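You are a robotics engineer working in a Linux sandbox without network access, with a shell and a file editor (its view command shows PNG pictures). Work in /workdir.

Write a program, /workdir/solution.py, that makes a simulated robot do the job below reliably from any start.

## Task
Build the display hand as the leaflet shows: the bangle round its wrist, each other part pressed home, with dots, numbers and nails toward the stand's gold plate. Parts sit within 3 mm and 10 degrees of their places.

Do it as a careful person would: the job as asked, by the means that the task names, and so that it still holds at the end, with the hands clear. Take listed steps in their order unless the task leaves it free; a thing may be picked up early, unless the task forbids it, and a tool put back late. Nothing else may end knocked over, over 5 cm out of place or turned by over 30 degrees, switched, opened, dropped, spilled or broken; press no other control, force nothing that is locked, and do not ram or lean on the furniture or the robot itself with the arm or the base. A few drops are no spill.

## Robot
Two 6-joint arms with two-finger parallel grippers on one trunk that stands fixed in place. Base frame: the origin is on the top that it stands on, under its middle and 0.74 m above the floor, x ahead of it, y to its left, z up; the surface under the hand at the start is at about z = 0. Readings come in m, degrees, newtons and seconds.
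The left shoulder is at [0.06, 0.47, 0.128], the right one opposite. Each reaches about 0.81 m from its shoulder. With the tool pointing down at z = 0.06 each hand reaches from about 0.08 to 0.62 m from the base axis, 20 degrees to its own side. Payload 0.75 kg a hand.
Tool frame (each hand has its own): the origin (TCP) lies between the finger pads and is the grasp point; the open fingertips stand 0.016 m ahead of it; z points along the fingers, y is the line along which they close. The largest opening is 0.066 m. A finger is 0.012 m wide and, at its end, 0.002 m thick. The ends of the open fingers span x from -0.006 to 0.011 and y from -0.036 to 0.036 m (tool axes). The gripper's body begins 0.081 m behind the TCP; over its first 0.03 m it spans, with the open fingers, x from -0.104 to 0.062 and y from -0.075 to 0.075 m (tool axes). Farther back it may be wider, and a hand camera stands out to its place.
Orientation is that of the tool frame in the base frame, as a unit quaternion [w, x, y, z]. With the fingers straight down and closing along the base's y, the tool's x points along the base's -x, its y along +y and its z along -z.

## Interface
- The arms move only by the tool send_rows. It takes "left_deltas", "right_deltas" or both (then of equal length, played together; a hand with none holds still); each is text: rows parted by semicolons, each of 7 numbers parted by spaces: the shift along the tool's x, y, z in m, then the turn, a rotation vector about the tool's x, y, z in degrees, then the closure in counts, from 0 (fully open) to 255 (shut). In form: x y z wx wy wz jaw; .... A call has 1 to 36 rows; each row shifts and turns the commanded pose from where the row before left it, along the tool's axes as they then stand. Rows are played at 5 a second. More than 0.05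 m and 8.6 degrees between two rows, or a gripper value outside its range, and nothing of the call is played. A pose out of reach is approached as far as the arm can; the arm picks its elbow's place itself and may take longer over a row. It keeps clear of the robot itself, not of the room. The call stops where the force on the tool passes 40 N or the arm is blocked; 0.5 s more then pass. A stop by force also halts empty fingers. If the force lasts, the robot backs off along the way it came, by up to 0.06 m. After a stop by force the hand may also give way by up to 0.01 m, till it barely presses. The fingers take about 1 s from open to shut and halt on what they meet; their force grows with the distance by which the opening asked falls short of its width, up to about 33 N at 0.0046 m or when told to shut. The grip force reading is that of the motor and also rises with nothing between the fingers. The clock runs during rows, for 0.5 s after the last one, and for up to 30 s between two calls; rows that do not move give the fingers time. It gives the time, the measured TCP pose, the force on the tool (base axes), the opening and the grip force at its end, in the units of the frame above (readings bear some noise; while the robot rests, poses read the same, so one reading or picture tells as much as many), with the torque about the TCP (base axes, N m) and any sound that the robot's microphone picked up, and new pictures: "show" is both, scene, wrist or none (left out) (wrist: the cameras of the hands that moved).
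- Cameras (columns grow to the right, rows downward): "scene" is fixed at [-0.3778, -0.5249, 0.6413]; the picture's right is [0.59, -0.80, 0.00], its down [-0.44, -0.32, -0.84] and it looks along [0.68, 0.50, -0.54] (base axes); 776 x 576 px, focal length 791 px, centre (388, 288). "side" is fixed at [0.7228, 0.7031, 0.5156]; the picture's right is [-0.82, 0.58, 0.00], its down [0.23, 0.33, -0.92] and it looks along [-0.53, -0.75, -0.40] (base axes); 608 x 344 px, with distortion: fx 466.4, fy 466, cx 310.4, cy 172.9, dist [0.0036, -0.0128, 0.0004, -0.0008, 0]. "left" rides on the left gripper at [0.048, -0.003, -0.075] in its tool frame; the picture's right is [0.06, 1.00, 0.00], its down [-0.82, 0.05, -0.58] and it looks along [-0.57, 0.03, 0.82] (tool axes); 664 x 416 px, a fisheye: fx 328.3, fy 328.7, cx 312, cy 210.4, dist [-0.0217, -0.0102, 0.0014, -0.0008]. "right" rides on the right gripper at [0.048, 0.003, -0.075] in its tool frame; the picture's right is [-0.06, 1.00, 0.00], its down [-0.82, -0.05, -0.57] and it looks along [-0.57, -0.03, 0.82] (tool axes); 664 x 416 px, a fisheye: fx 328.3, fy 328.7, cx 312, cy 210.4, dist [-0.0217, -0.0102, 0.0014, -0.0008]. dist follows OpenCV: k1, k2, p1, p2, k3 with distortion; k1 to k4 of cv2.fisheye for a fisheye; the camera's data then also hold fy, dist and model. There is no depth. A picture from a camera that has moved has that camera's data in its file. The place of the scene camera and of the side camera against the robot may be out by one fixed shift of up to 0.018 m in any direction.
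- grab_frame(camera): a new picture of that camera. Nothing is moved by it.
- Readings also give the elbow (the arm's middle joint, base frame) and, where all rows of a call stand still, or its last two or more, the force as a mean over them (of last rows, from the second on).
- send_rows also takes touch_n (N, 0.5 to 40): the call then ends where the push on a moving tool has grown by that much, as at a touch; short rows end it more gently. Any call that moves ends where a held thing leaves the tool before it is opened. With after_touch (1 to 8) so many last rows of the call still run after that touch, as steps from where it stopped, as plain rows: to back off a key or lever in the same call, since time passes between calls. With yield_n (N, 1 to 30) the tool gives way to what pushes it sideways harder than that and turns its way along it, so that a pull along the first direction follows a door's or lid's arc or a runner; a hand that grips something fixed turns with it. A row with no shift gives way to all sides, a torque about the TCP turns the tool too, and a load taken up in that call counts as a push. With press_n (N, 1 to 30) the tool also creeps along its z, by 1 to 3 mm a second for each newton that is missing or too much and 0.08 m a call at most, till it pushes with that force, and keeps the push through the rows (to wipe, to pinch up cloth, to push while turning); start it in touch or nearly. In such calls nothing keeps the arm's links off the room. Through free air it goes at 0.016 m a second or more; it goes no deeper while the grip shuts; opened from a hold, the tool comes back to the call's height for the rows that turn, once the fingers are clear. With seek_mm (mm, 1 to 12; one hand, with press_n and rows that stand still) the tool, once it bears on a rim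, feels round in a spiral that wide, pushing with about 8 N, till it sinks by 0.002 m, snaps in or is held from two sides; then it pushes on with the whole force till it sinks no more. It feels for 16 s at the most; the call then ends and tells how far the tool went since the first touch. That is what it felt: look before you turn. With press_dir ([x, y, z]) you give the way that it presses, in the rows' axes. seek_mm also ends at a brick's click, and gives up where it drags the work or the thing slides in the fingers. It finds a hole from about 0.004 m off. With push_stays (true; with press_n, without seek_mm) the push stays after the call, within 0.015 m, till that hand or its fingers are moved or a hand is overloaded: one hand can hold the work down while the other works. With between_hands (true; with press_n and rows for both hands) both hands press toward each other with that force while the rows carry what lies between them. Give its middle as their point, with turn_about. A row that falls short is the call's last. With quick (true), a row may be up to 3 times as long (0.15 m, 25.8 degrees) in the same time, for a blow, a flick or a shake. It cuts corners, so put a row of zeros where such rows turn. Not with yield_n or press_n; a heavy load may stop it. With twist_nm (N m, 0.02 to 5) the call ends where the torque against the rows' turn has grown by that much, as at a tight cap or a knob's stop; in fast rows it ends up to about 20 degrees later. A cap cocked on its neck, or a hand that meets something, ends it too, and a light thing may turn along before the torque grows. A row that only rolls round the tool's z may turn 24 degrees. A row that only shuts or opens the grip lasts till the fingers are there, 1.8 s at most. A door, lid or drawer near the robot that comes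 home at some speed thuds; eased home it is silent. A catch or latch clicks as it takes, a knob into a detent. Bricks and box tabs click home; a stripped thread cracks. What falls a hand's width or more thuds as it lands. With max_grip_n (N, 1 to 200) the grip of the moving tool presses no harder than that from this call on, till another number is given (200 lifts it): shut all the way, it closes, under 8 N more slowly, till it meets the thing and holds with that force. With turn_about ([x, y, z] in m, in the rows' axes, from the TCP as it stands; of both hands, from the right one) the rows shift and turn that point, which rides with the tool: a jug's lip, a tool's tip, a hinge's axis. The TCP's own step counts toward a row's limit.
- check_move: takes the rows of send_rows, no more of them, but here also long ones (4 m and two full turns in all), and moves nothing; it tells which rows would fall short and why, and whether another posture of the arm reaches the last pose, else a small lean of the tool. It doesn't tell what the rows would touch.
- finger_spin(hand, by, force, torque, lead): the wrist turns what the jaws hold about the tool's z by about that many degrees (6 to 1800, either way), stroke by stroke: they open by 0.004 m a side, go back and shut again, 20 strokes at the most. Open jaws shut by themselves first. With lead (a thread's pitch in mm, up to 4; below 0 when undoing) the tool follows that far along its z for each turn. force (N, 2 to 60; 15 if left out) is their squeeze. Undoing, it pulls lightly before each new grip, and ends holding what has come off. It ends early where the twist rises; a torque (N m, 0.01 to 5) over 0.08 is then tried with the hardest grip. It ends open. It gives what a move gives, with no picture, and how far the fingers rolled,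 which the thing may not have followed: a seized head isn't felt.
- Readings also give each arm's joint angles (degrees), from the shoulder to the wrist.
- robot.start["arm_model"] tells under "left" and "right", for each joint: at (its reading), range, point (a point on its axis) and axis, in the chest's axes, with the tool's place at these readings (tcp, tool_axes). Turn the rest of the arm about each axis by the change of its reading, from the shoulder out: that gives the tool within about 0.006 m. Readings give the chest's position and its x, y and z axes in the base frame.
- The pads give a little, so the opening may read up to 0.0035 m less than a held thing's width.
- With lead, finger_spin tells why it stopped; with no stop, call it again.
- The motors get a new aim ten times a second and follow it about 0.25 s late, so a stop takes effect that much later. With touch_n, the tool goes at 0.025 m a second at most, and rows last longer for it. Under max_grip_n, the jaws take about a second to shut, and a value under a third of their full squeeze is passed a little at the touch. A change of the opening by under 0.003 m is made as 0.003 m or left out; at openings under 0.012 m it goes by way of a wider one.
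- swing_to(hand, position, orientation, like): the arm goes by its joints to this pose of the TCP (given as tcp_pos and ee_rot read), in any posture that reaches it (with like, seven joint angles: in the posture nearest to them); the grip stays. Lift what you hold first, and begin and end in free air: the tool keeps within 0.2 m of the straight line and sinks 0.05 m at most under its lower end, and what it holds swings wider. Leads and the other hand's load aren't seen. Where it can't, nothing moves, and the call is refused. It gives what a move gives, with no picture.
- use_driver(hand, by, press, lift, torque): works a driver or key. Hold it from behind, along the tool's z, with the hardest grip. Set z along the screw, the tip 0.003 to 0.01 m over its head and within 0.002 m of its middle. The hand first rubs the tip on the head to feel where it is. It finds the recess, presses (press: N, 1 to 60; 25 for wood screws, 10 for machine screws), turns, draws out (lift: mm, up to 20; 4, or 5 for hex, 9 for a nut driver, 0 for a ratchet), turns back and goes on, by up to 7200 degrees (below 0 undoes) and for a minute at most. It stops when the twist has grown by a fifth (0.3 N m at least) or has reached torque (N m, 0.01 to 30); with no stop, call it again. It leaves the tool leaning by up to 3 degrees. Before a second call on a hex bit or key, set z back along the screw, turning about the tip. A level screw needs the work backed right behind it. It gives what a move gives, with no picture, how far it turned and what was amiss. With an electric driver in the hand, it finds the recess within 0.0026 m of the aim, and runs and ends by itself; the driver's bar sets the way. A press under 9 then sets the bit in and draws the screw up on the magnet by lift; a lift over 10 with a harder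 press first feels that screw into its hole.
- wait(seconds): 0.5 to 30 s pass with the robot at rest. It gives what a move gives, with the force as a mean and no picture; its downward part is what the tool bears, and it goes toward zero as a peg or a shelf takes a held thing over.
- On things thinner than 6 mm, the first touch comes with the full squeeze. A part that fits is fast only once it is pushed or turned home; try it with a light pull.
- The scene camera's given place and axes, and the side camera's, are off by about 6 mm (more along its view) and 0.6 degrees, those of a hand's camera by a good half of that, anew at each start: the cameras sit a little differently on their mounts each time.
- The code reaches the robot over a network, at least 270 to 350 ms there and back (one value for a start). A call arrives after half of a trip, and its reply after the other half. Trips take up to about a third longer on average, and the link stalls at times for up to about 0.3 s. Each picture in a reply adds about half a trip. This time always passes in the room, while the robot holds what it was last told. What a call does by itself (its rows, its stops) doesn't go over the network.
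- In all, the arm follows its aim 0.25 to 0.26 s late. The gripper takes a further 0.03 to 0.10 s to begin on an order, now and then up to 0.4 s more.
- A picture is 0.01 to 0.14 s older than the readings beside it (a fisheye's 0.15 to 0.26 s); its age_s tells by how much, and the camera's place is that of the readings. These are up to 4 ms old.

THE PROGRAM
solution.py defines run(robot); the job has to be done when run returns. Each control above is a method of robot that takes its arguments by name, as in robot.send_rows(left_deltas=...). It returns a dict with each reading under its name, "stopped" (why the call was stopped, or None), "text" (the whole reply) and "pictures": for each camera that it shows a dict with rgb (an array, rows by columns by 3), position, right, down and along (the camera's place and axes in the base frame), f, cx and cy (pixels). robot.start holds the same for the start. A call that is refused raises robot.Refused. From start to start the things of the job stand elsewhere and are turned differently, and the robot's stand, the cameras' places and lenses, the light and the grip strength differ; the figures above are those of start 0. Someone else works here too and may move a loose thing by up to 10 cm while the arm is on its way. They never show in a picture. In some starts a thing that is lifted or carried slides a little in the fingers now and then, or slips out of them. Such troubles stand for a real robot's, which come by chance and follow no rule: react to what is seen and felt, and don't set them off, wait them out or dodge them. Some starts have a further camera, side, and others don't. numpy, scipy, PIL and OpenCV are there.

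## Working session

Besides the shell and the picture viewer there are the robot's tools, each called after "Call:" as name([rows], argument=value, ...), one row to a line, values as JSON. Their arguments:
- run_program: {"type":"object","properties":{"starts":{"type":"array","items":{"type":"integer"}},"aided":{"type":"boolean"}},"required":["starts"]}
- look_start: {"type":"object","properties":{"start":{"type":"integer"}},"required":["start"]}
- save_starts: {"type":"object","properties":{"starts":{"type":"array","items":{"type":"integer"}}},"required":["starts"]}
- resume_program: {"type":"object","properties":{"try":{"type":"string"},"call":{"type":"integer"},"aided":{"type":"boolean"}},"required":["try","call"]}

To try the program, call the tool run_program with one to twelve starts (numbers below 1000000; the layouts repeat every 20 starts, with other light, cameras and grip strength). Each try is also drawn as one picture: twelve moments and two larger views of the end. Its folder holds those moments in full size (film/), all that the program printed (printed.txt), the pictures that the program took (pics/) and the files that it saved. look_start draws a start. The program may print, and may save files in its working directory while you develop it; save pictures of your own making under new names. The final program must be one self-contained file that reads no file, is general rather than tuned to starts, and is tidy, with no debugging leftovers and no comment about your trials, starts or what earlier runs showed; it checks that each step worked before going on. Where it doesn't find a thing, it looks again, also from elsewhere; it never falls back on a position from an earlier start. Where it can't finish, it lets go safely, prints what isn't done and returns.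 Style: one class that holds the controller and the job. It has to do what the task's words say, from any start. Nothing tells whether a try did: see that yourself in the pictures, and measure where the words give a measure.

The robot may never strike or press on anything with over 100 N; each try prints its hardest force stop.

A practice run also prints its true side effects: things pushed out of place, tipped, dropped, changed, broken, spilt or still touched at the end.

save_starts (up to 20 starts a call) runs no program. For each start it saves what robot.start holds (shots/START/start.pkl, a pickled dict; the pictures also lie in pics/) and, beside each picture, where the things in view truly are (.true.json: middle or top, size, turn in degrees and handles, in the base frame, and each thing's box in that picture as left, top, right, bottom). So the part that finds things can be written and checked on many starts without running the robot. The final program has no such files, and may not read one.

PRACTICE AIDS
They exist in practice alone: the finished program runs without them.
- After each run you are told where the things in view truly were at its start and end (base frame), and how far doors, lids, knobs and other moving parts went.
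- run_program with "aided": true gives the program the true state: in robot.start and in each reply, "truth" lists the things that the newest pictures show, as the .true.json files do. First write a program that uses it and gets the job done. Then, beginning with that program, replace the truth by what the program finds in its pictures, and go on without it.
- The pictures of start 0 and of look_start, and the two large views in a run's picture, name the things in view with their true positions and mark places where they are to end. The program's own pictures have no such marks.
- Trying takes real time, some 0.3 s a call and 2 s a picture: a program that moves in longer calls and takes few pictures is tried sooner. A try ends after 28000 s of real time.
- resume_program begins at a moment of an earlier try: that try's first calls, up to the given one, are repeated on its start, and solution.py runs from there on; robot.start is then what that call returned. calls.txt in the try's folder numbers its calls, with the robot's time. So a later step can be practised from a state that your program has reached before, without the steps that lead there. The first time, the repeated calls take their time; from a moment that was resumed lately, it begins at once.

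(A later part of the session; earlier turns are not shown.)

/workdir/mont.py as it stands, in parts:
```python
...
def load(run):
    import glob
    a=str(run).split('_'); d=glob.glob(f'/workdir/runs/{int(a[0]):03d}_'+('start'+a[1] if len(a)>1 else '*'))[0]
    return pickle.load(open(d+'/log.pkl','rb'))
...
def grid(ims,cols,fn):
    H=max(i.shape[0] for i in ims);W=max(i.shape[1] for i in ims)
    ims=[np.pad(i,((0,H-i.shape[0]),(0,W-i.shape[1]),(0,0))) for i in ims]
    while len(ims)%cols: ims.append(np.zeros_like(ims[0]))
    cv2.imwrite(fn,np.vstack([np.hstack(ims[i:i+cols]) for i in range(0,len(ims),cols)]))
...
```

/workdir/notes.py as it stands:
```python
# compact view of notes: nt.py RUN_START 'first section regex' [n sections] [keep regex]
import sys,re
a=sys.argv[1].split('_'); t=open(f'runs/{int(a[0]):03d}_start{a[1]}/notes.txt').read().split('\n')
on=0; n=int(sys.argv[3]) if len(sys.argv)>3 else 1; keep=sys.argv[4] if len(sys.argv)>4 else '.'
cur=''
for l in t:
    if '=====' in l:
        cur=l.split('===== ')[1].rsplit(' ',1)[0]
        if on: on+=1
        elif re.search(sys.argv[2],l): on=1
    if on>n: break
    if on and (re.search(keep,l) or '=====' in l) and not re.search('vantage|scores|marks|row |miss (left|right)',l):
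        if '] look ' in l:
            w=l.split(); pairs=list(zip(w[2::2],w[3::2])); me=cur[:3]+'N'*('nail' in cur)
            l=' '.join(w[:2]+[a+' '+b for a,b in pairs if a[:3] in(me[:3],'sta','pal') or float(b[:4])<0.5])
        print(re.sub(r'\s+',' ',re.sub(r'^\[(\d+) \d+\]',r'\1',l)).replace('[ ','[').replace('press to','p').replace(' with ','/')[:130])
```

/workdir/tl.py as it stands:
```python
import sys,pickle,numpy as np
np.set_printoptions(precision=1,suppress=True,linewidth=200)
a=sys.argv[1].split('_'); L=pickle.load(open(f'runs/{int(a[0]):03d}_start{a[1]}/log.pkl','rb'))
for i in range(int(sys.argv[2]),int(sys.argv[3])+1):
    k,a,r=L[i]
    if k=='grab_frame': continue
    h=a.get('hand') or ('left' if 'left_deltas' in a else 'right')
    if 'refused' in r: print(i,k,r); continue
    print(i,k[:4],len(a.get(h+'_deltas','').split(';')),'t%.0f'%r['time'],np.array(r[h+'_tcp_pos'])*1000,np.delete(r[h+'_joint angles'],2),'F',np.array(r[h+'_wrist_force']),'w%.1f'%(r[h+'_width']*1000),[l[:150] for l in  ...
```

```bash
cd /workdir && sed -i "s/'vantage|scores|marks|row |miss (left|right)'/'scores|marks|row '/" notes.py && python notes.py 14_200 'little' 1 | head -40; echo; python notes.py 14_219 'little' 1 | head -40; echo; python notes.py 14_209 'bangle' 3 | head -50
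```

```text
197 ===== little 0
197 plan little cost 0.59 spin 0.0 at [-0.5 -1.9 38. ] z [-0. -0. -1.] y [1. -0.3 0. ] q [81. 15.3 76.6 -5.1 89.2 -0.3]
[199] look sta 0.96/18/0.5 lit 0.80/83/0.2
201 miss right jaws [0.3 0.4 0.8] [0.4 -0.1 -0.5]
205 gripped 12.8 want 13.1 F [-0.4 1.4 2.5] [-0.1 -0.5 0.4 0.3 -0.2 -0.5]
[207] look sta 0.96/18/0.0 lit 0.61/71/0.8
[209] look sta 0.92/144/0.4 pal 0.83/267/0.5 lit 0.66/70/0.4
[213] look sta 0.94/111/0.1 pal 0.76/225/0.2
213 shifted little 0.58 -> 0.74 [-0.9 -4.3 -1.2 -6. 1.2 2.7]
[213] look lit 0.74/45/4.6
213 miss little [1.3 -4.8 2.8] [-5.8 0.7 -2.5]
214 miss little [0.2 -1.4 -8.1] [-1.1 0.3 -0.1]
215 miss little [-0.3 -0. 0.5] [0.3 0.4 -0. ]
219 sunk [-0.5 -0.4 9.6 -0.3 0.4 0. ] F [-1. 4.1 12.9]
220 push [-0.4 -0.3 9.6 -0.6 0.5 0.1] F [-1. 0. 15.] w 12.8
[223] look sta 0.94/122/0.7 wri 0.48/44/0.3 pal 0.81/171/0.4 lit 0.81/38/0.6
223 miss little [-0.7 -0.2 0.2] [-0.2 0.3 -0.6]
224 miss little [0.2 -0.7 -1.2] [-0.2 0.2 -0.6]
225 miss little [-0.2 -0.1 3. ] [-0. 0.2 -0.5]
226 miss little [0.4 -0.3 -1.3] [-0.2 0.2 -0.6]
231 sunk [0. 0.2 8.9 -0.9 0.2 0.5] F [1.8 4. 15.1]
232 push [-0. 0.3 8.8 -1.1 0.4 0.6] F [0.8 -0.3 14.6] w 12.8
[235] look sta 0.93/120/0.3 pal 0.82/164/0.3 lit 0.84/40/0.2
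235 miss little [0.6 -0.3 -0.6] [0.4 0.2 -1.3]
236 miss little [-0.1 -0.3 0.5] [0.3 0.3 -0.2]
240 sunk [-0.3 1.1 8.6 -0.3 0.3 0.1] F [-0.2 5.2 13.2]
241 push [-0.4 0.8 8.7 -0.5 0.2 0.1] F [0.7 2.5 15.1] w 12.8
[244] look sta 0.94/121/0.1 pal 0.80/154/0.3 lit 0.77/40/0.2
244 miss little [0.7 1.9 0.4] [0.5 -0. -0.1]
245 miss little [-0.5 1.2 1.8] [0.6 0. -0.2]
246 miss little [0.3 -1.1 -2.7] [0.3 0. -0.2]
247 miss little [-0.4 0.2 1.6] [0.6 0. -0.2]
251 sunk [-0.3 -1. 8.5 -0. 0.1 0.1] F [0.2 4. 14.1]
252 push [-0.3 -0.9 8.5 -0.4 0.2 0.1] F [-0.8 -2. 12.9] w 12.8
253 push [-0.4 -1.7 8.4 -0.6 0.3 0.1] F [-0.2 3.9 21. ] w 12.8
254 push [-0.6 -3. 8.2 -0.8 0.2 0.2] F [0.5 -1.5 20.3] w 12.8
255 push [-0.6 -3. 8.3 -0.9 0.1 0.3] F [-0.1 3.1 26.1] w 12.8
256 push [-0.8 -4.5 7.3 -1.3 0.1 0.3] F [0.1 5.6 31.7] w 13.0
257 push [-0.7 -4.6 3.7 -1.1 0. 0.3] F [-0.5 7.2 32.3] w 13.3
258 push [-1. -4.2 1.5 -0.7 -0.1 0.2] F [0.4 3.9 31.1] w 13.3

203 ===== little 0
203 plan little cost 0.67 spin 0.0 at [-1.4 -1.4 38. ] z [-0. -0. -1.] y [0.7 -0.7 0. ] q [70.3 27.2 57.4 4.4 95.3 -3.1]
[205] look sta 0.97/25/0.6 lit 0.78/80/0.2 litN 0.93/48/0.1
207 miss right jaws [-0.7 -0.4 -1.3] [-0.2 0.1 0. ]
211 gripped 12.8 want 13.1 F [1.1 1.3 2.4] [-0.2 -1.4 0.8 0.4 -0.2 -0. ]
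[213] look lit 0.64/73/0.7 litN 0.91/45/0.3
[215] look sta 0.95/141/0.4 pal 0.65/309/0.5 lit 0.64/73/0.6
[219] look sta 0.95/141/0.6 pal 0.65/105/0.1
219 shifted little 0.55 -> 0.74 [-3. -3.7 -2.4 -4.3 3.2 -3. ]
[219] look lit 0.74/47/5.3
219 miss little [-1. -5. 6.2] [-5. 0.1 2.8]
220 miss little [0.1 -1.7 -6.3] [-0.9 0.2 -0.1]
221 miss little [0.2 -0.2 -0.2] [0.2 0. -0.1]
225 sunk [-0.1 -0.7 8.7 -0.1 0.4 0.1] F [2.2 7.3 10.7]
226 push [-0. -0.4 8.6 -0.2 0.5 0.1] F [-3. -7.9 3.1] w 12.8
227 push [-0.1 -0.5 8.6 -0.2 0.5 0.1] F [1.9 4. 14.9] w 12.8
228 push [-0.1 -0.6 8.4 -0.4 0.5 -0. ] F [-1.6 -4.8 14.6] w 12.8
229 push [-0.1 -0.7 8.3 -0.4 0.5 -0. ] F [-2.4 -7.2 17.7] w 12.8
230 push [-0.3 -1.2 8.1 -0.7 0.4 -0. ] F [1. 2.5 25.1] w 12.8
231 push [-1. -2.3 7.2 -1. 0.6 0. ] F [1.3 6.5 30.7] w 12.8
232 push [-1. -2.4 6.9 -1.3 0.3 -0.2] F [0.3 0.2 29.8] w 12.8
234 ! None thud F [-3. -8.3 -3.3] w 24.8
[236] look sta 0.93/171/0.4 pal 0.87/113/0.1 lit 0.36/40/0.9
236 seated little [0. 0. 3. 0. 0. 0.] False
[238] look sta 0.94/135/0.3 pal 0.71/197/0.5 lit 0.20/49/1.8
238 TROUBLE little the little is not where it was

49 ===== bangle 0
49 plan bangle cost 0.41 spin 3.141592653589793 at [-0.6 38.3 20.1] z [-0.1 -0.3 -0.9] y [-0. -0.9 0.3] q [74.4 31.6 71.3 -23.2 82
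[51] look ban 0.04/271/1.0
51 TROUBLE bangle the bangle is not where it was
51 ===== bangle 1
53 vantage left [283.8 362.6 0. ] 0.34 22 -18 0
[54] look sta 0.97/63/0.6
[54] look ban 0.95/150/0.0
55 vantage left [249.8 486.2 24.5] 0.22 42 21 40
[56] look ban 0.94/160/0.0
56 plan bangle cost 0.44 spin 3.665191429188092 at [-0.6 38.3 20.1] z [-0.1 -0.3 -0.9] y [-0. -0.9 0.3] q [74.4 31.7 71.1 -23.1 82
[58] look ban 0.86/276/1.4
60 miss left jaws [0.3 -3.3 0.4] [0.1 0.1 -0.1]
61 miss left jaws [0.2 0. -0.7] [0.2 0.1 -0.1]
65 TROUBLE bangle the hand met something
65 ===== bangle 2
66 plan bangle cost 0.45 spin 0.0 at [-0.6 38.3 20.1] z [-0.1 -0.3 -0.9] y [-0. -0.9 0.3] q [74.4 31.8 71.1 -23.2 82.7 31. ]
[69] look ban 0.84/275/0.8
71 miss left jaws [-0.1 -1.8 0.2] [0.1 -0.1 0. ]
72 miss left jaws [-0.1 -0.1 -0.1] [0. -0.2 0. ]
75 TROUBLE bangle the hand met something
```

View /workdir/runs/014_start209/film.png

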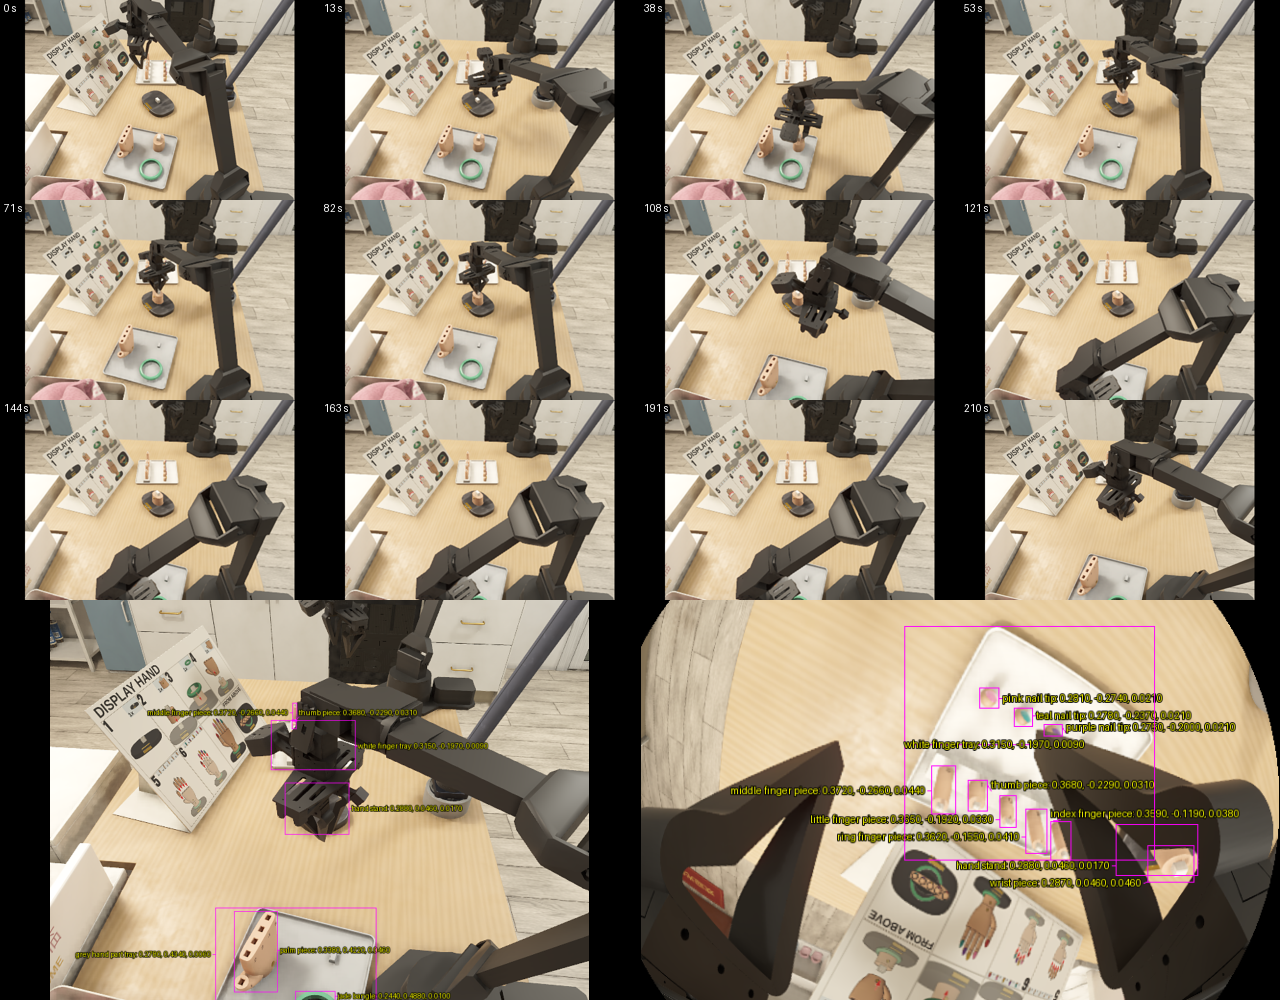

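```bash
cd /workdir && cat > om.py <<'EOF'
import sys,glob; from mont import *
# om.py 14_200:207,209 14_219:213 [box=..] [raw]
box=[170,0,470,260]; ims=[]; raw='raw' in sys.argv
for s in sys.argv[1:]:
    if s.startswith('box='): box=[int(v) for v in s[4:].split(',')]
for s in sys.argv[1:]:
    if ':' not in s: continue
    a,ns=s.split(':'); a=a.split('_'); d=f'runs/{int(a[0]):03d}_start{a[1]}'
    for n in ns.split(','):
        im=cv2.imread(f'{d}/o{int(n):03d}.jpg')[2*box[1]:2*box[3],2*box[0]:2*box[2]]
        k=420/im.shape[1]; ims.append(lab(cv2.resize(im,None,fx=k,fy=k,interpolation=cv2.INTER_CUBIC),n))
grid(ims,3 if len(ims)>4 else len(ims),'v/m.png')
EOF
python om.py 14_200:207,209,213 14_219:213,215,219 box=250,90,380,250
python - <<'EOF'
import json,glob,collections,numpy as np
R=collections.defaultdict(list)
for n in range(20):
    T={}
    for f in glob.glob(f'/workdir/shots/{n}/pics/*.true.json'):
        for t in json.load(open(f))['things']: T[t['name']]=t
    for k,t in T.items():
        if 'piece' in k or 'nail' in k: continue
        R[k].append(list(t['centre'])+list(t['size'])+[t['yaw'],n])
np.set_printoptions(precision=3,suppress=True,linewidth=200)
for k,v in R.items(): v=np.array(v); print(k,len(v),v[:,:7].min(0),v[:,:7].max(0))
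EOF
```

```text
Traceback (most recent call last):
  File "<stdin>", line 9, in <module>
KeyError: 'size'
```

View /workdir/v/m.png

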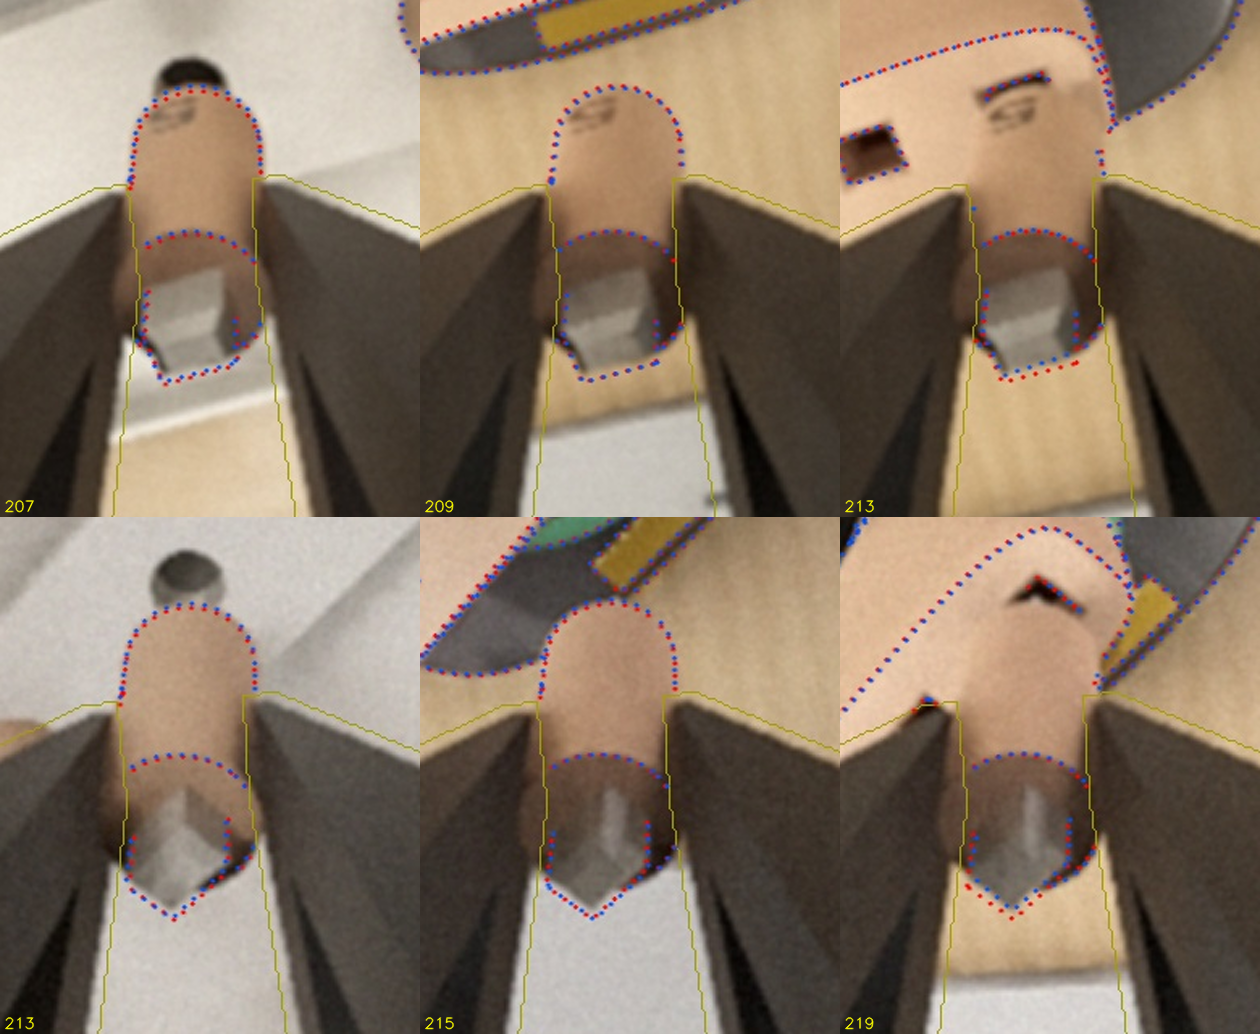

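```bash
cd /workdir && tail -22 runs/014_start219/notes.txt | grep -v scores | cut -c1-170; python tl.py 14_219 312 321 | cut -c1-250; python - <<'EOF'
import json,glob,collections,numpy as np
R=collections.defaultdict(list)
for n in range(20):
    T={}
    for f in glob.glob(f'/workdir/shots/{n}/pics/*.true.json'):
        for t in json.load(open(f))['things']: T[t['name']]=t
    for k,t in T.items():
        if 'piece' in k or 'nail' in k: continue
        R[k].append(t)
for k,v in R.items(): print(k,len(v),{a:b for a,b in v[0].items() if a not in('name','box')})
EOF
```

```text
[306] look lit 0.68/21/0.1
[306 635]   marks little 0.5 -0.1
[307 641] vantage right [ 582.4 -125.3   37.1] 0.22 42 76 0
[308] look sta 0.93/47/1.1 wri 0.52/16/0.1 ban 0.85/38/2.4 pal 0.86/16/0.3
[309 645] vantage right [ 504.4 -175.4    0. ] 0.34 22 28 0
[310] look sta 0.99/43/0.6 ban 0.85/36/0.5 pal 0.94/13/0.1
[310 645] TROUBLE little the little is nowhere to be seen
[310 645] ===== little 5
[312 650] vantage right [ 490.5 -183.1    0. ] 0.34 22 28 0
[313] look sta 0.99/44/0.3 wri 0.57/15/0.1 ban 0.88/42/0.3 pal 0.86/25/0.1
[313] look lit 0.60/35/0.0
[314 654] vantage right [ 602.8 -323.    36.9] 0.22 42 -9 0
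[316 659] vantage right [ 602.8 -323.    36.9] 0.22 42 41 0
[318 666] vantage right [ 602.8 -323.    36.9] 0.22 42 -59 0
[320 671]   ! stopped in row 18 (right hand): the force on the tool passed its limit at 134 N (the readings are from after the stop); the commanded pose is now the measur
[320 671] TROUBLE little the hand met something
312 send 4 t650 [ 426.2 -215.7  249.5] [32.7 14.2 67.4  4.6 93.5 11.5] F [8.8 6.3 4.1] w8.0 
314 send 11 t654 [ 528.6 -316.   154.3] [ 21.7  13.9  88.9 -10.3  57.   44.4] F [8.6 3.6 0.8] w8.0 
316 send 17 t659 [ 553.3 -371.7  162.4] [  4.   15.3  86.9  21.8  58.4 -35.9] F [-4.4 -1.1 -0.3] w8.0 
318 send 25 t666 [ 561.3 -258.8  152.6] [ 30.   40.7  44.7 -19.9  94.3  94.6] F [-11.2  -6.1  -3.4] w8.0 
320 send 34 t671 [ 584.6 -315.7  140.4] [15.4 43.  40.6  2.9 96.3 13.3] F [10.   2.4  3.2] w8.0 ['stopped in row 18 (right hand): the force on the tool passed its limit at 134 N (the readings are from after the stop); the commanded pose is now the ']
321 swin 1 t672 [ 584.2 -315.2  139.7] [15.4 43.  40.8  3.  96.2 13.6] F [1.7 0.5 0.5] w8.0 
hand stand 20 {'centre': [0.167, -0.047, 0.017], 'size': [0.157, 0.114, 0.034], 'yaw': -178.0, 'tilt': 0, 'foot_top_z': [0.0, 0.034]}
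jade bangle 20 {'centre': [0.18, 0.288, 0.01], 'size': [0.076, 0.076, 0.012], 'yaw': -90.0, 'tilt': 0, 'foot_top_z': [0.004, 0.016]}
pink staff t-shirt 4 {'centre': [0.384, 0.496, 0.049], 'corners': [[0.286, 0.59, 0.006], [0.312, 0.414, 0.065], [0.491, 0.427, 0.006], [0.497, 0.579, 0.037]], 'top_z': 0.159, 'own_corners': [[0.508, 0.501, 0.013], [0.372, 0.499, 0.005], [0.485, 0.571, 0.005], [0.458, 0.434, 0.005]], 'lies_open': 0.12, 'neck': [0.247, 0.526, 0.006]}
shirt basket 4 {'centre': [0.375, 0.5, 0.035], 'size': [0.2, 0.285, 0.07], 'yaw': -90.0, 'tilt': 0, 'foot_top_z': [0.0, 0.07]}
grey hand part tray 8 {'centre': [0.272, 0.246, 0.006], 'size': [0.21, 0.21, 0.012], 'yaw': -80.0, 'tilt': 0, 'foot_top_z': [0.0, 0.012]}
white finger tray 14 {'centre': [0.279, -0.242, 0.009], 'size': [0.21, 0.21, 0.017], 'yaw': -77.0, 'tilt': 0, 'foot_top_z': [0.0, 0.017]}
display hand leaflet 10 {'centre': [0.485, -0.222, 0.133], 'size': [0.42, 0.193, 0.265], 'yaw': -87.0, 'tilt': 0, 'foot_top_z': [0.0, 0.265]}
```

View /workdir/runs/014_start219/film.png

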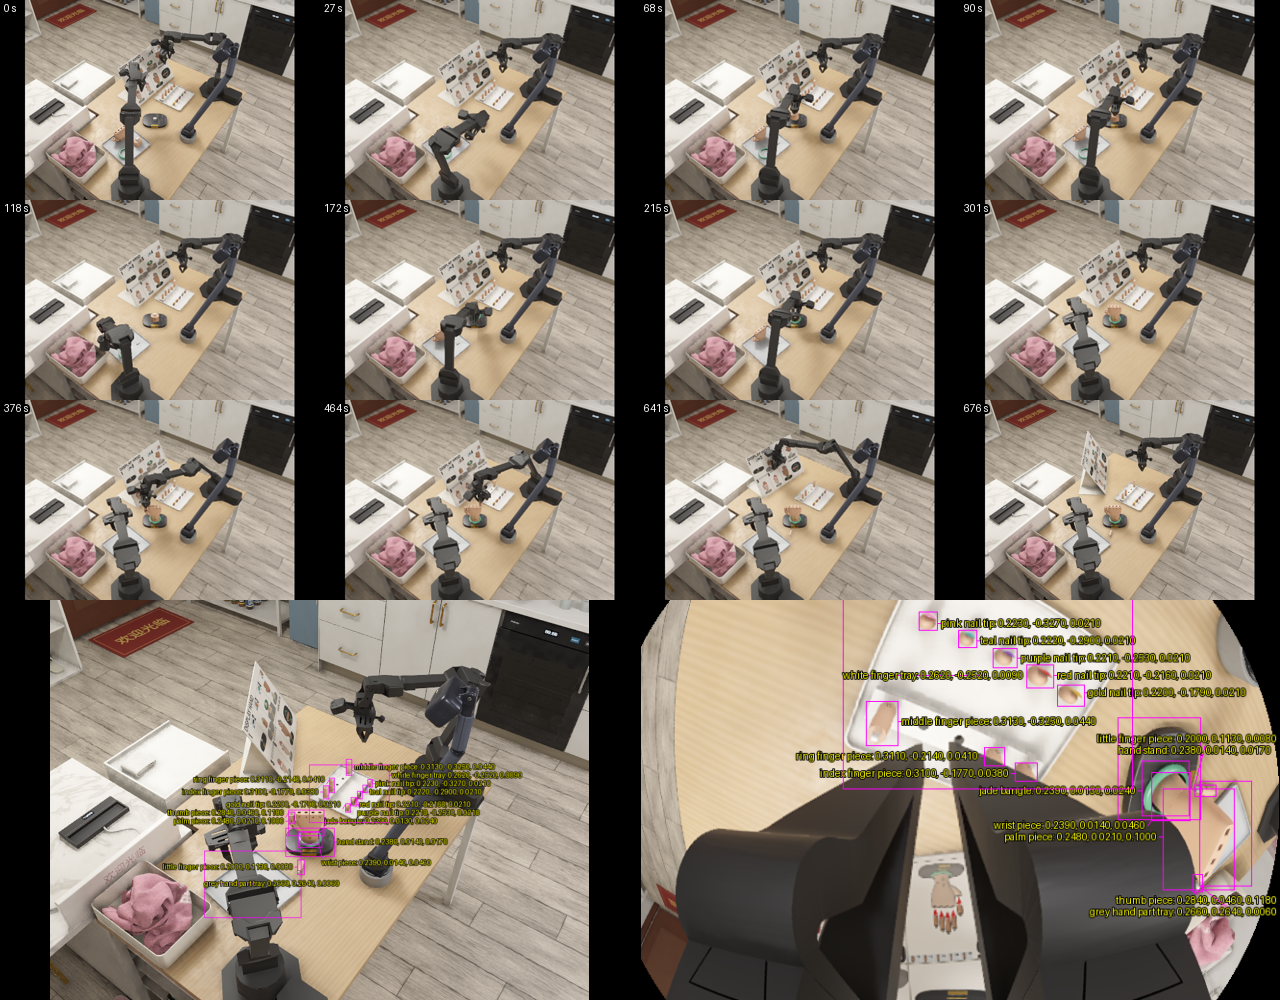

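```bash
cd /workdir && python tl.py 14_209 57 66 | cut -c1-200; python - <<'EOF'
import json,glob,collections,numpy as np
for n in range(20):
    T={}
    for f in glob.glob(f'/workdir/shots/{n}/pics/*.true.json'):
        for t in json.load(open(f))['things']: T[t['name']]=t
    g=lambda k:(T[k]['centre'][:2],T[k]['yaw']) if k in T else ''
    print(n,'st',g('hand stand'),'palm',g('palm piece'),'mid',g('middle finger piece'),'L',g('display hand leaflet'),'B',g('shirt basket'),T.get('pink staff t-shirt',{}).get('top_z',''))
EOF
ls shots | tr '\n' ' '; python om.py 14_209:54,56,58 box=0,0,664,416
```

```text
57 send 25 t121 [274.4 512.4  55.1] [-10.9   0.2 128.6  -0.3  73.5 113.1] F [-4.6 -1.3  0. ] w15.9 
59 send 5 t124 [273.8 513.   36.5] [-11.6   3.3 129.5   0.2  70.4 113.1] F [ 1.5 -0.3  3.1] w15.9 
60 send 9 t126 [273.5 514.8  35.9] [-11.9   3.5 129.5   0.2  70.4 112.6] F [-0.3  1.   3.4] w15.9 
61 send 9 t129 [273.7 511.6  36.9] [-11.3   3.3 129.5   0.4  70.6 113.1] F [0.9 0.  1.7] w15.9 
62 send 3 t131 [274.3 511.5  34.1] [-11.3   3.7 129.7   0.4  69.8 113.4] F [-3.3 -0.2 14.6] w14.8 
63 send 3 t132 [275.2 511.8  33.2] [-11.3   3.7 129.8   0.4  69.3 113.8] F [-7.1 -0.7 28.5] w13.3 
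64 send 3 t133 [276.4 512.1  32.1] [-11.3   3.7 129.9   0.5  68.7 113.9] F [-9.5 -1.6 36.4] w12.5 
65 send 3 t135 [276.2 511.5  32.5] [-11.3   3.5 129.9   0.5  68.7 114.2] F [-2.6 -1.9  8.1] w14.8 ['stopped in row 3 (left hand): the force on the tool passed its limit at 45 N (the readings are from 
66 send 4 t136 [280.3 513.3  50.9] [-11.3   1.2 128.1   0.3  72.2 114. ] F [ 0.4 -0.5 -5.3] w15.9 
0 st ([0.167, -0.047], -178.0) palm ([0.285, 0.24], -90.0) mid ([0.273, -0.316], -84.0) L  B ([0.375, 0.5], -90.0) 0.159
1 st ([0.264, -0.015], -160.0) palm ([0.331, 0.256], -80.0) mid ([0.344, -0.303], -77.0) L  B  
2 st ([0.151, 0.002], -5.0) palm ([0.289, 0.258], -96.0) mid ([0.285, -0.312], -87.0) L ([0.485, -0.222], -87.0) B  
3 st ([0.206, -0.018], 3.0) palm ([0.321, 0.251], -86.0) mid ([0.324, -0.324], -91.0) L  B  
4 st ([0.285, 0.019], 87.0) palm ([0.389, 0.324], -86.0) mid ([0.385, -0.279], -90.0) L ([0.594, -0.191], -92.0) B  
5 st ([0.255, -0.001], 79.0) palm ([0.373, 0.264], -86.0) mid ([0.354, -0.328], -95.0) L  B  
6 st ([0.272, -0.025], -83.0) palm ([0.324, 0.235], -99.0) mid ([0.335, -0.315], -79.0) L  B  
7 st ([0.233, 0.008], 66.0) palm ([0.339, 0.259], -92.0) mid ([0.336, -0.306], -77.0) L ([0.539, -0.213], -90.0) B  
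8 st ([0.189, -0.05], -24.0) palm ([0.331, 0.198], -89.0) mid ([0.315, -0.374], -85.0) L  B ([0.425, 0.45], -90.0) 0.159
9 st ([0.288, 0.046], 130.0) palm ([0.373, 0.299], -100.0) mid ([0.372, -0.266], -85.0) L ([0.587, -0.081], -102.0) B  
10 st ([0.299, -0.009], 26.0) palm ([0.338, 0.248], -90.0) mid ([0.327, -0.304], -84.0) L ([0.539, -0.158], -93.0) B  
11 st ([0.31, -0.058], 62.0) palm ([0.383, 0.18], -107.0) mid ([0.384, -0.361], -82.0) L  B  
12 st ([0.263, 0.051], -16.0) palm ([0.336, 0.307], -80.0) mid ([0.333, -0.28], -85.0) L ([0.525, -0.175], -92.0) B  
13 st ([0.156, 0.001], 61.0) palm ([0.284, 0.252], -86.0) mid ([0.288, -0.309], -83.0) L  B ([0.375, 0.5], -90.0) 0.159
14 st ([0.209, -0.007], -168.0) palm ([0.33, 0.247], -95.0) mid ([0.304, -0.329], -95.0) L ([0.529, -0.212], -82.0) B  
15 st ([0.25, -0.054], 156.0) palm ([0.384, 0.184], -95.0) mid ([0.393, -0.354], -84.0) L  B  
16 st ([0.299, -0.035], -180.0) palm ([0.337, 0.249], -79.0) mid ([0.325, -0.314], -90.0) L ([0.541, -0.074], -85.0) B  
17 st ([0.315, -0.038], -129.0) palm ([0.386, 0.219], -90.0) mid ([0.373, -0.369], -89.0) L  B ([0.475, 0.45], -90.0) 0.159
18 st ([0.224, -0.014], 172.0) palm ([0.323, 0.265], -78.0) mid ([0.332, -0.329], -87.0) L ([0.538, -0.114], -88.0) B  
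19 st ([0.238, 0.015], -145.0) palm ([0.326, 0.255], -98.0) mid ([0.313, -0.325], -89.0) L ([0.49, -0.225], -92.0) B  
0 1 10 11 12 13 14 15 16 17 18 19 2 3 4 5 6 7 8 9 
```

View /workdir/v/m.png

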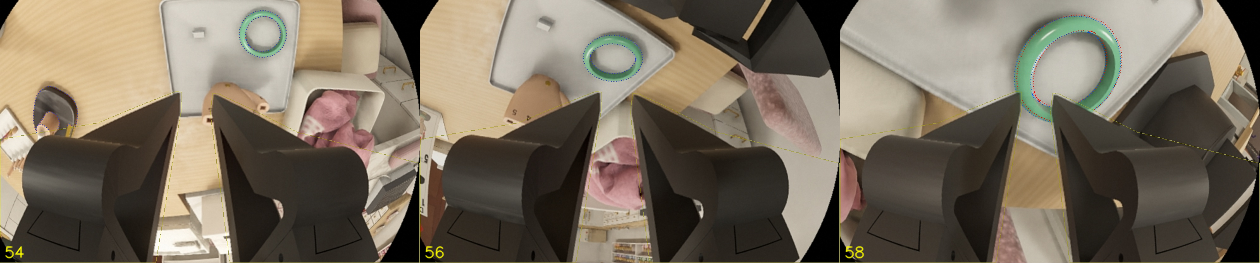

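```bash
cd /workdir && python tl.py 9_219 21 24 | cut -c1-220; python - <<'EOF'
import pickle
L=pickle.load(open('/workdir/runs/009_start219/log.pkl','rb')); print(L[23][2]['text'][:700]); print(L[23][1]['left_deltas'][:400])
EOF
grep -n -i "slip\|thud\|Error" runs/007_start5/printed.txt | head; grep -h "shifted" runs/009*/notes.txt runs/014*/notes.txt | cut -c1-120
```

```text
21 send 2 t48 [216.7 212.8  62.5] [ 60.1  -1.4 125.3  -2.6  56.2 -38.9] F [ 1.3 -3.  -3. ] w26.0 
22 send 1 t50 [217.1 212.2  62.8] [ 60.1  -1.4 125.3  -2.7  56.  -38.4] F [ 1.3 -2.6 -0.5] w10.8 
23 send 5 t52 [218.1 212.6  83.4] [ 60.   -3.7 123.2  -2.7  60.2 -38.7] F [ 0.4 -1.1  0.6] w0.0 ['stopped in row 5 (left hand): the held thing left the tool; the commanded pose is now the measured one']
24 send 1 t53 [218.1 212.6  83.4] [ 60.   -3.7 123.2  -2.7  60.2 -38.7] F [ 0.  -0.5  1.1] w8.0 
time: 52.1
left_tcp_pos: [0.2181, 0.2126, 0.0834]
left_ee_rot: [0.005, 0.765, 0.643, 0.019]
left_wrist_force: [0.4, -1.1, 0.6]
left_torque: [0.13, 0.12, 0.03]
left_width: 0.0
left_finger_force: 26.0
left_joint angles: [60.0, -3.7, 0.0, 123.2, -2.7, 60.2, -38.7]
left_elbow: [0.08, 0.4349, 0.431]
right_tcp_pos: [0.2515, -0.3108, 0.2213]
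right_ee_rot: [0.006, -0.261, 0.965, 0.001]
right_wrist_force: [0.5, 0.5, 0.5]
right_torque: [-0.02, 0.08, -0.04]
right_width: 0.066
right_finger_force: 0.0
right_joint angles: [39.9, -21.2, 0.0, 112.7, -0.2, 87.9, 9.5]
right_elbow: [0.0191, -0.5042, 0.4289]
left joints allow a turn about the tool's z of: [130.0, -210.0]
chest position: [0.0, -0.0, 0.1279]
ches
0.000103 0.000253 -0.005140 -0.045042 -0.020155 -0.034372 255; 0.000289 0.000320 -0.008572 -0.026290 0.023061 -0.163221 255; 0.000393 0.000471 -0.004285 -0.101823 0.082428 0.038231 255; 0.000144 0.000159 -0.004031 -0.012246 0.010860 -0.028670 255; 0.000000 0.000000 0.000000 0.000000 0.000000 0.000000 255
[78 143]   shifted stand 0.71 -> 0.83 [-4.5 -6.  -1.1 -0.2 -0.2 -0.6]
[160 315]   shifted bangle 0.69 -> 0.87 [ 1.3 -0.8  1.6  1.  -0.4  0. ]
[160 315]   shifted little 0.48 -> 0.62 [ 0.1  0.3 -3.4  0.6 -0.3  0.4]
[276 542]   shifted bangle 0.67 -> 0.84 [-0.4  0.1 -1.9 -1.1 -2.8  0. ]
[195 359]   shifted little 0.61 -> 0.75 [  0.8  -4.    3.  -10.9  -2.1   1.1]
[172 312]   shifted little 0.53 -> 0.70 [-0.9 -2.  -1.5 -2.3  0.6 -1.1]
[253 446]   shifted bangle 0.60 -> 0.79 [-0.8 -0.3  0.2  5.7  0.2 -0. ]
[278 484]   shifted ring nail 0.42 -> 0.72 [ 1.4 -0.8  0.3 -0.   0.   2.6]
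[278 484]   shifted middle nail 0.67 -> 0.82 [ 1.9 -1.   0.2  0.3 -0.   0.5]
[333 583]   shifted ring 0.65 -> 0.81 [-0.1 -0.3  3.4 -0.7  0.6  0. ]
[347 602]   shifted index nail 0.62 -> 0.83 [ 2.  -0.1  2.1 -1.2 -7.3 -4.1]
[458 774]   shifted middle nail 0.69 -> 0.84 [ 2.2  0.4  1.5  0.9 -4.  -3.4]
[517 859]   shifted bangle 0.70 -> 0.85 [-0.4  2.   0.4  2.7  0.1 -0. ]
[105 208]   shifted wrist 0.64 -> 0.78 [-1.3  0.1  4.9  0.9 -1.5 -0.1]
[109 215]   shifted palm 0.61 -> 0.77 [-2.6  0.  -6.3  0.1  1.6  0.8]
[213 438]   shifted little 0.58 -> 0.74 [-0.9 -4.3 -1.2 -6.   1.2  2.7]
[265 554]   shifted index 0.63 -> 0.76 [-2.4 -0.1  0.4 -0.2  2.5  3.5]
[281 587]   shifted wrist 0.55 -> 0.71 [-0.1  0.5 -0.5 -1.1 -0.4  0. ]
[322 676]   shifted wrist 0.50 -> 0.71 [ 0.1  0.3  1.6 -1.6 -0.2  0. ]
[126 252]   shifted palm 0.54 -> 0.77 [-0.2  1.9 -7.2  1.4 -0.  -0.1]
[219 441]   shifted little 0.55 -> 0.74 [-3.  -3.7 -2.4 -4.3  3.2 -3. ]
[300 621]   shifted bangle 0.71 -> 0.84 [-0.6  1.8  0.5  2.9  0.5 -0. ]
```

```bash
cd /workdir && python notes.py 14_205 'wrist' 14 'sunk|push|TROUBLE|shifted|bangle at|snap' | cut -c1-100 | awk '{printf "%s | ", $0} /=====/ {print ""}' | sed 's/F \[[^]]*\]//g; s/w [0-9.]*//g' | cut -c1-600
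```

```text
2 ===== wrist 0 | 
46 sunk [-0.8 -1.5 1.3 -0.7 0.6 0.2]  | 47 push [-1.1 -1.6 1.2 -0.8 0.9 0.1]   | 48 push [-1.1 -1.6 1.2 -0.8 0.9 0.1]   | 49 ! None snap   | 49 push [-0.6 -1.1 0.1 -0.7 0.8 0.1]   | 53 ===== bangle 0 | 
87 sunk [-1.4 0.3 1. -0. -0. 0.3]  | 90 bangle at [-1.8 0.5 -0.5 -0.3 0.1 0. ] | 104 bangle at [-1.5 0.1 -0.2 -1.5 0.7 0.1] | 104 ===== palm 0 | 
126 sunk [-0.6 -0.7 16.7 -0.2 0.4 -0. ]  | 127 push [-0.6 -0.8 16.7 -0.4 0.6 -0. ]   | 136 sunk [-0.9 -0.4 16.7 -0.6 0.3 0.1]  | 137 push [-1. -0.4 16.7 -0.5 0.4 0.1]   | 146 sunk [-1.1 1.6 16.5 -0.6 0.7 0.1]  | 166 sunk [0.2 -1.1 1.4 -0.3 0. 0.2]  | 167 push [0.2 -1.2 1.4 -0.5 0. 0.2]   | 168 push [0.1 -1. 1.3 -0.4 0.1 0.2]   | 169 push [0.2 -1.1 1.2 -0.3 0.2 0.2]   | 170 ! None snap   | 170 push [0.3 -0.9 0.3 -0.4 0.1 0.2]   | 177 ===== thumb 0 | 
211 sunk [-0.6 -0.6 7.7 0. -0.6 -0.5]  | 212 ! None snap   | 212 push [-0.6 0. -1.1 0.2 -0. -0.7]   | 216 ===== little 0 | 
241 sunk [0.1 0. 0.4 0.5 0.6 -0.1]  | 242 push [-0. 0. 0.3 0.4 0.4 -0. ]   | 243 push [-0.4 0. 0.3 0.5 0.4 -0.2]   | 244 ! None snap   | 244 push [-0.7 0.3 -0.7 0.6 0.5 -0.1]   | 248 ===== index 0 | 
265 shifted index 0.63 -> 0.76 [-2.4 -0.1 0.4 -0.2 2.5 3.5] | 277 sunk [0.1 -0.3 10.7 -0. -1.1 -0.1]  | 278 push [0. -0.2 10.5 -0. -1.1 -0.1]   | 281 shifted wrist 0.55 -> 0.71 [-0.1 0.5 -0.5 -1.1 -0.4 0. ] | 293 sunk [-0.9 0.2 5.1 0.4 -0.3 -0. ]  | 294 push [-1.3 0.2 4.9 0.3 -0.6 -0. ]   | 295 push [-1.4 0.2 4.8 0.3 -0.6 0.2]   | 296 push [-1.8 0.2 4.8 0.3 -0.6 0.3]   | 297 push [-1.8 0.4 4.7 0.4 -0.5 0.4]   | 298 push [-2.3 0.3 4.6 0.5 -0.4 0.5]   | 299 ! None snap   | 299 push [-1.9 0.8 -5. 0.5 0.4 0.7]   | 303 ===== ring 0 | 
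322 shifted wrist 0.50 -> 0.71 [0.1 0.3 1.6 -1.6 -0.2 0. ] | 328 sunk [-0.6 -0.2 -0.1 0.3 0.5 -0.2]  | 329 push [-1. 0.2 -1.9 0.2 0.6 -0.2]   | 330 push [-1.1 0.3 -1.8 0.6 0.5 -0.2]   | 331 push [-1.4 0.5 -1.8 0.6 0.5 -0.2]   | 332 push [-2. 0.5 -1.9 0.6 0.7 -0.2]   | 333 push [-3.3 0.8 -2.4 0.6 1. -0.2]   | 334 ! None snap   | 334 push [-3.6 0.9 -2.8 0.7 1.1 -0.2]   | 338 ===== middle 0 | 
368 sunk [0. -0.3 -1.1 0. 0.4 0.4]  | 369 push [-0.2 -0.1 -1.7 0. 0.4 0.4]   | 370 push [-0.4 -0.1 -1.7 0.3 0.3 0.2]   | 371 push [-0.7 0.1 -1.8 0.3 0.3 0.2]   | 372 push [-1.1 0.2 -1.9 0.3 0.3 0.2]   | 373 ! None snap   | 373 push [-1.3 0.2 -2.7 0.3 0.5 0.4]   | 377 ===== thumb nail 0 | 
405 sunk [-0.3 -0.6 0.2 0.1 -0.3 0.3]  | 406 ! None snap   | 406 push [-0.6 -0.4 -1.5 -0.2 -0.2 0.6]   | 410 ===== little nail 0 | 
440 sunk [0.7 0.1 0.8 -0.2 -0.6 -0.3]  | 441 push [0.3 0.2 0.8 -0.3 -0.5 -0.3]   | 442 ! None snap   | 442 push [-0.1 0.1 -2.5 -0.3 -0. -0.1]   | 446 ===== index nail 0 | 
474 sunk [0.5 0.1 3.7 -0. -0.9 0. ]  | 475 push [0.2 0.2 2.9 -0. -1.1 0. ]   | 476 push [-0.1 0.5 2.4 0.1 -1. 0.2]   | 477 push [-0.4 0.6 1.5 -0. -0.9 0.2]   | 478 ! None snap   | 478 push [-1.2 0.5 -1.9 0.1 -0.3 0.2]   | 482 ===== ring nail 0 | 
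515 sunk [0.4 -0.1 -0.4 -0.6 -1.3 0. ]  | 516 ! None snap   | 516 push [0.4 -0.2 -1.9 -0.6 -1.4 -0. ]   | 520 ===== middle nail 0 | 
548 sunk [-0.1 -0.1 3.7 -0.4 -1.1 0.1]  | 549 push [-0.3 -0.1 3.6 -0.4 -1.1 0.1]   | 550 push [-0.5 0.4 2.3 -0.4 -0.9 0. ]   | 551 ! None snap   | 551 push [-1.6 0.4 -1.3 -0.1 -0.4 0. ]   | 
```

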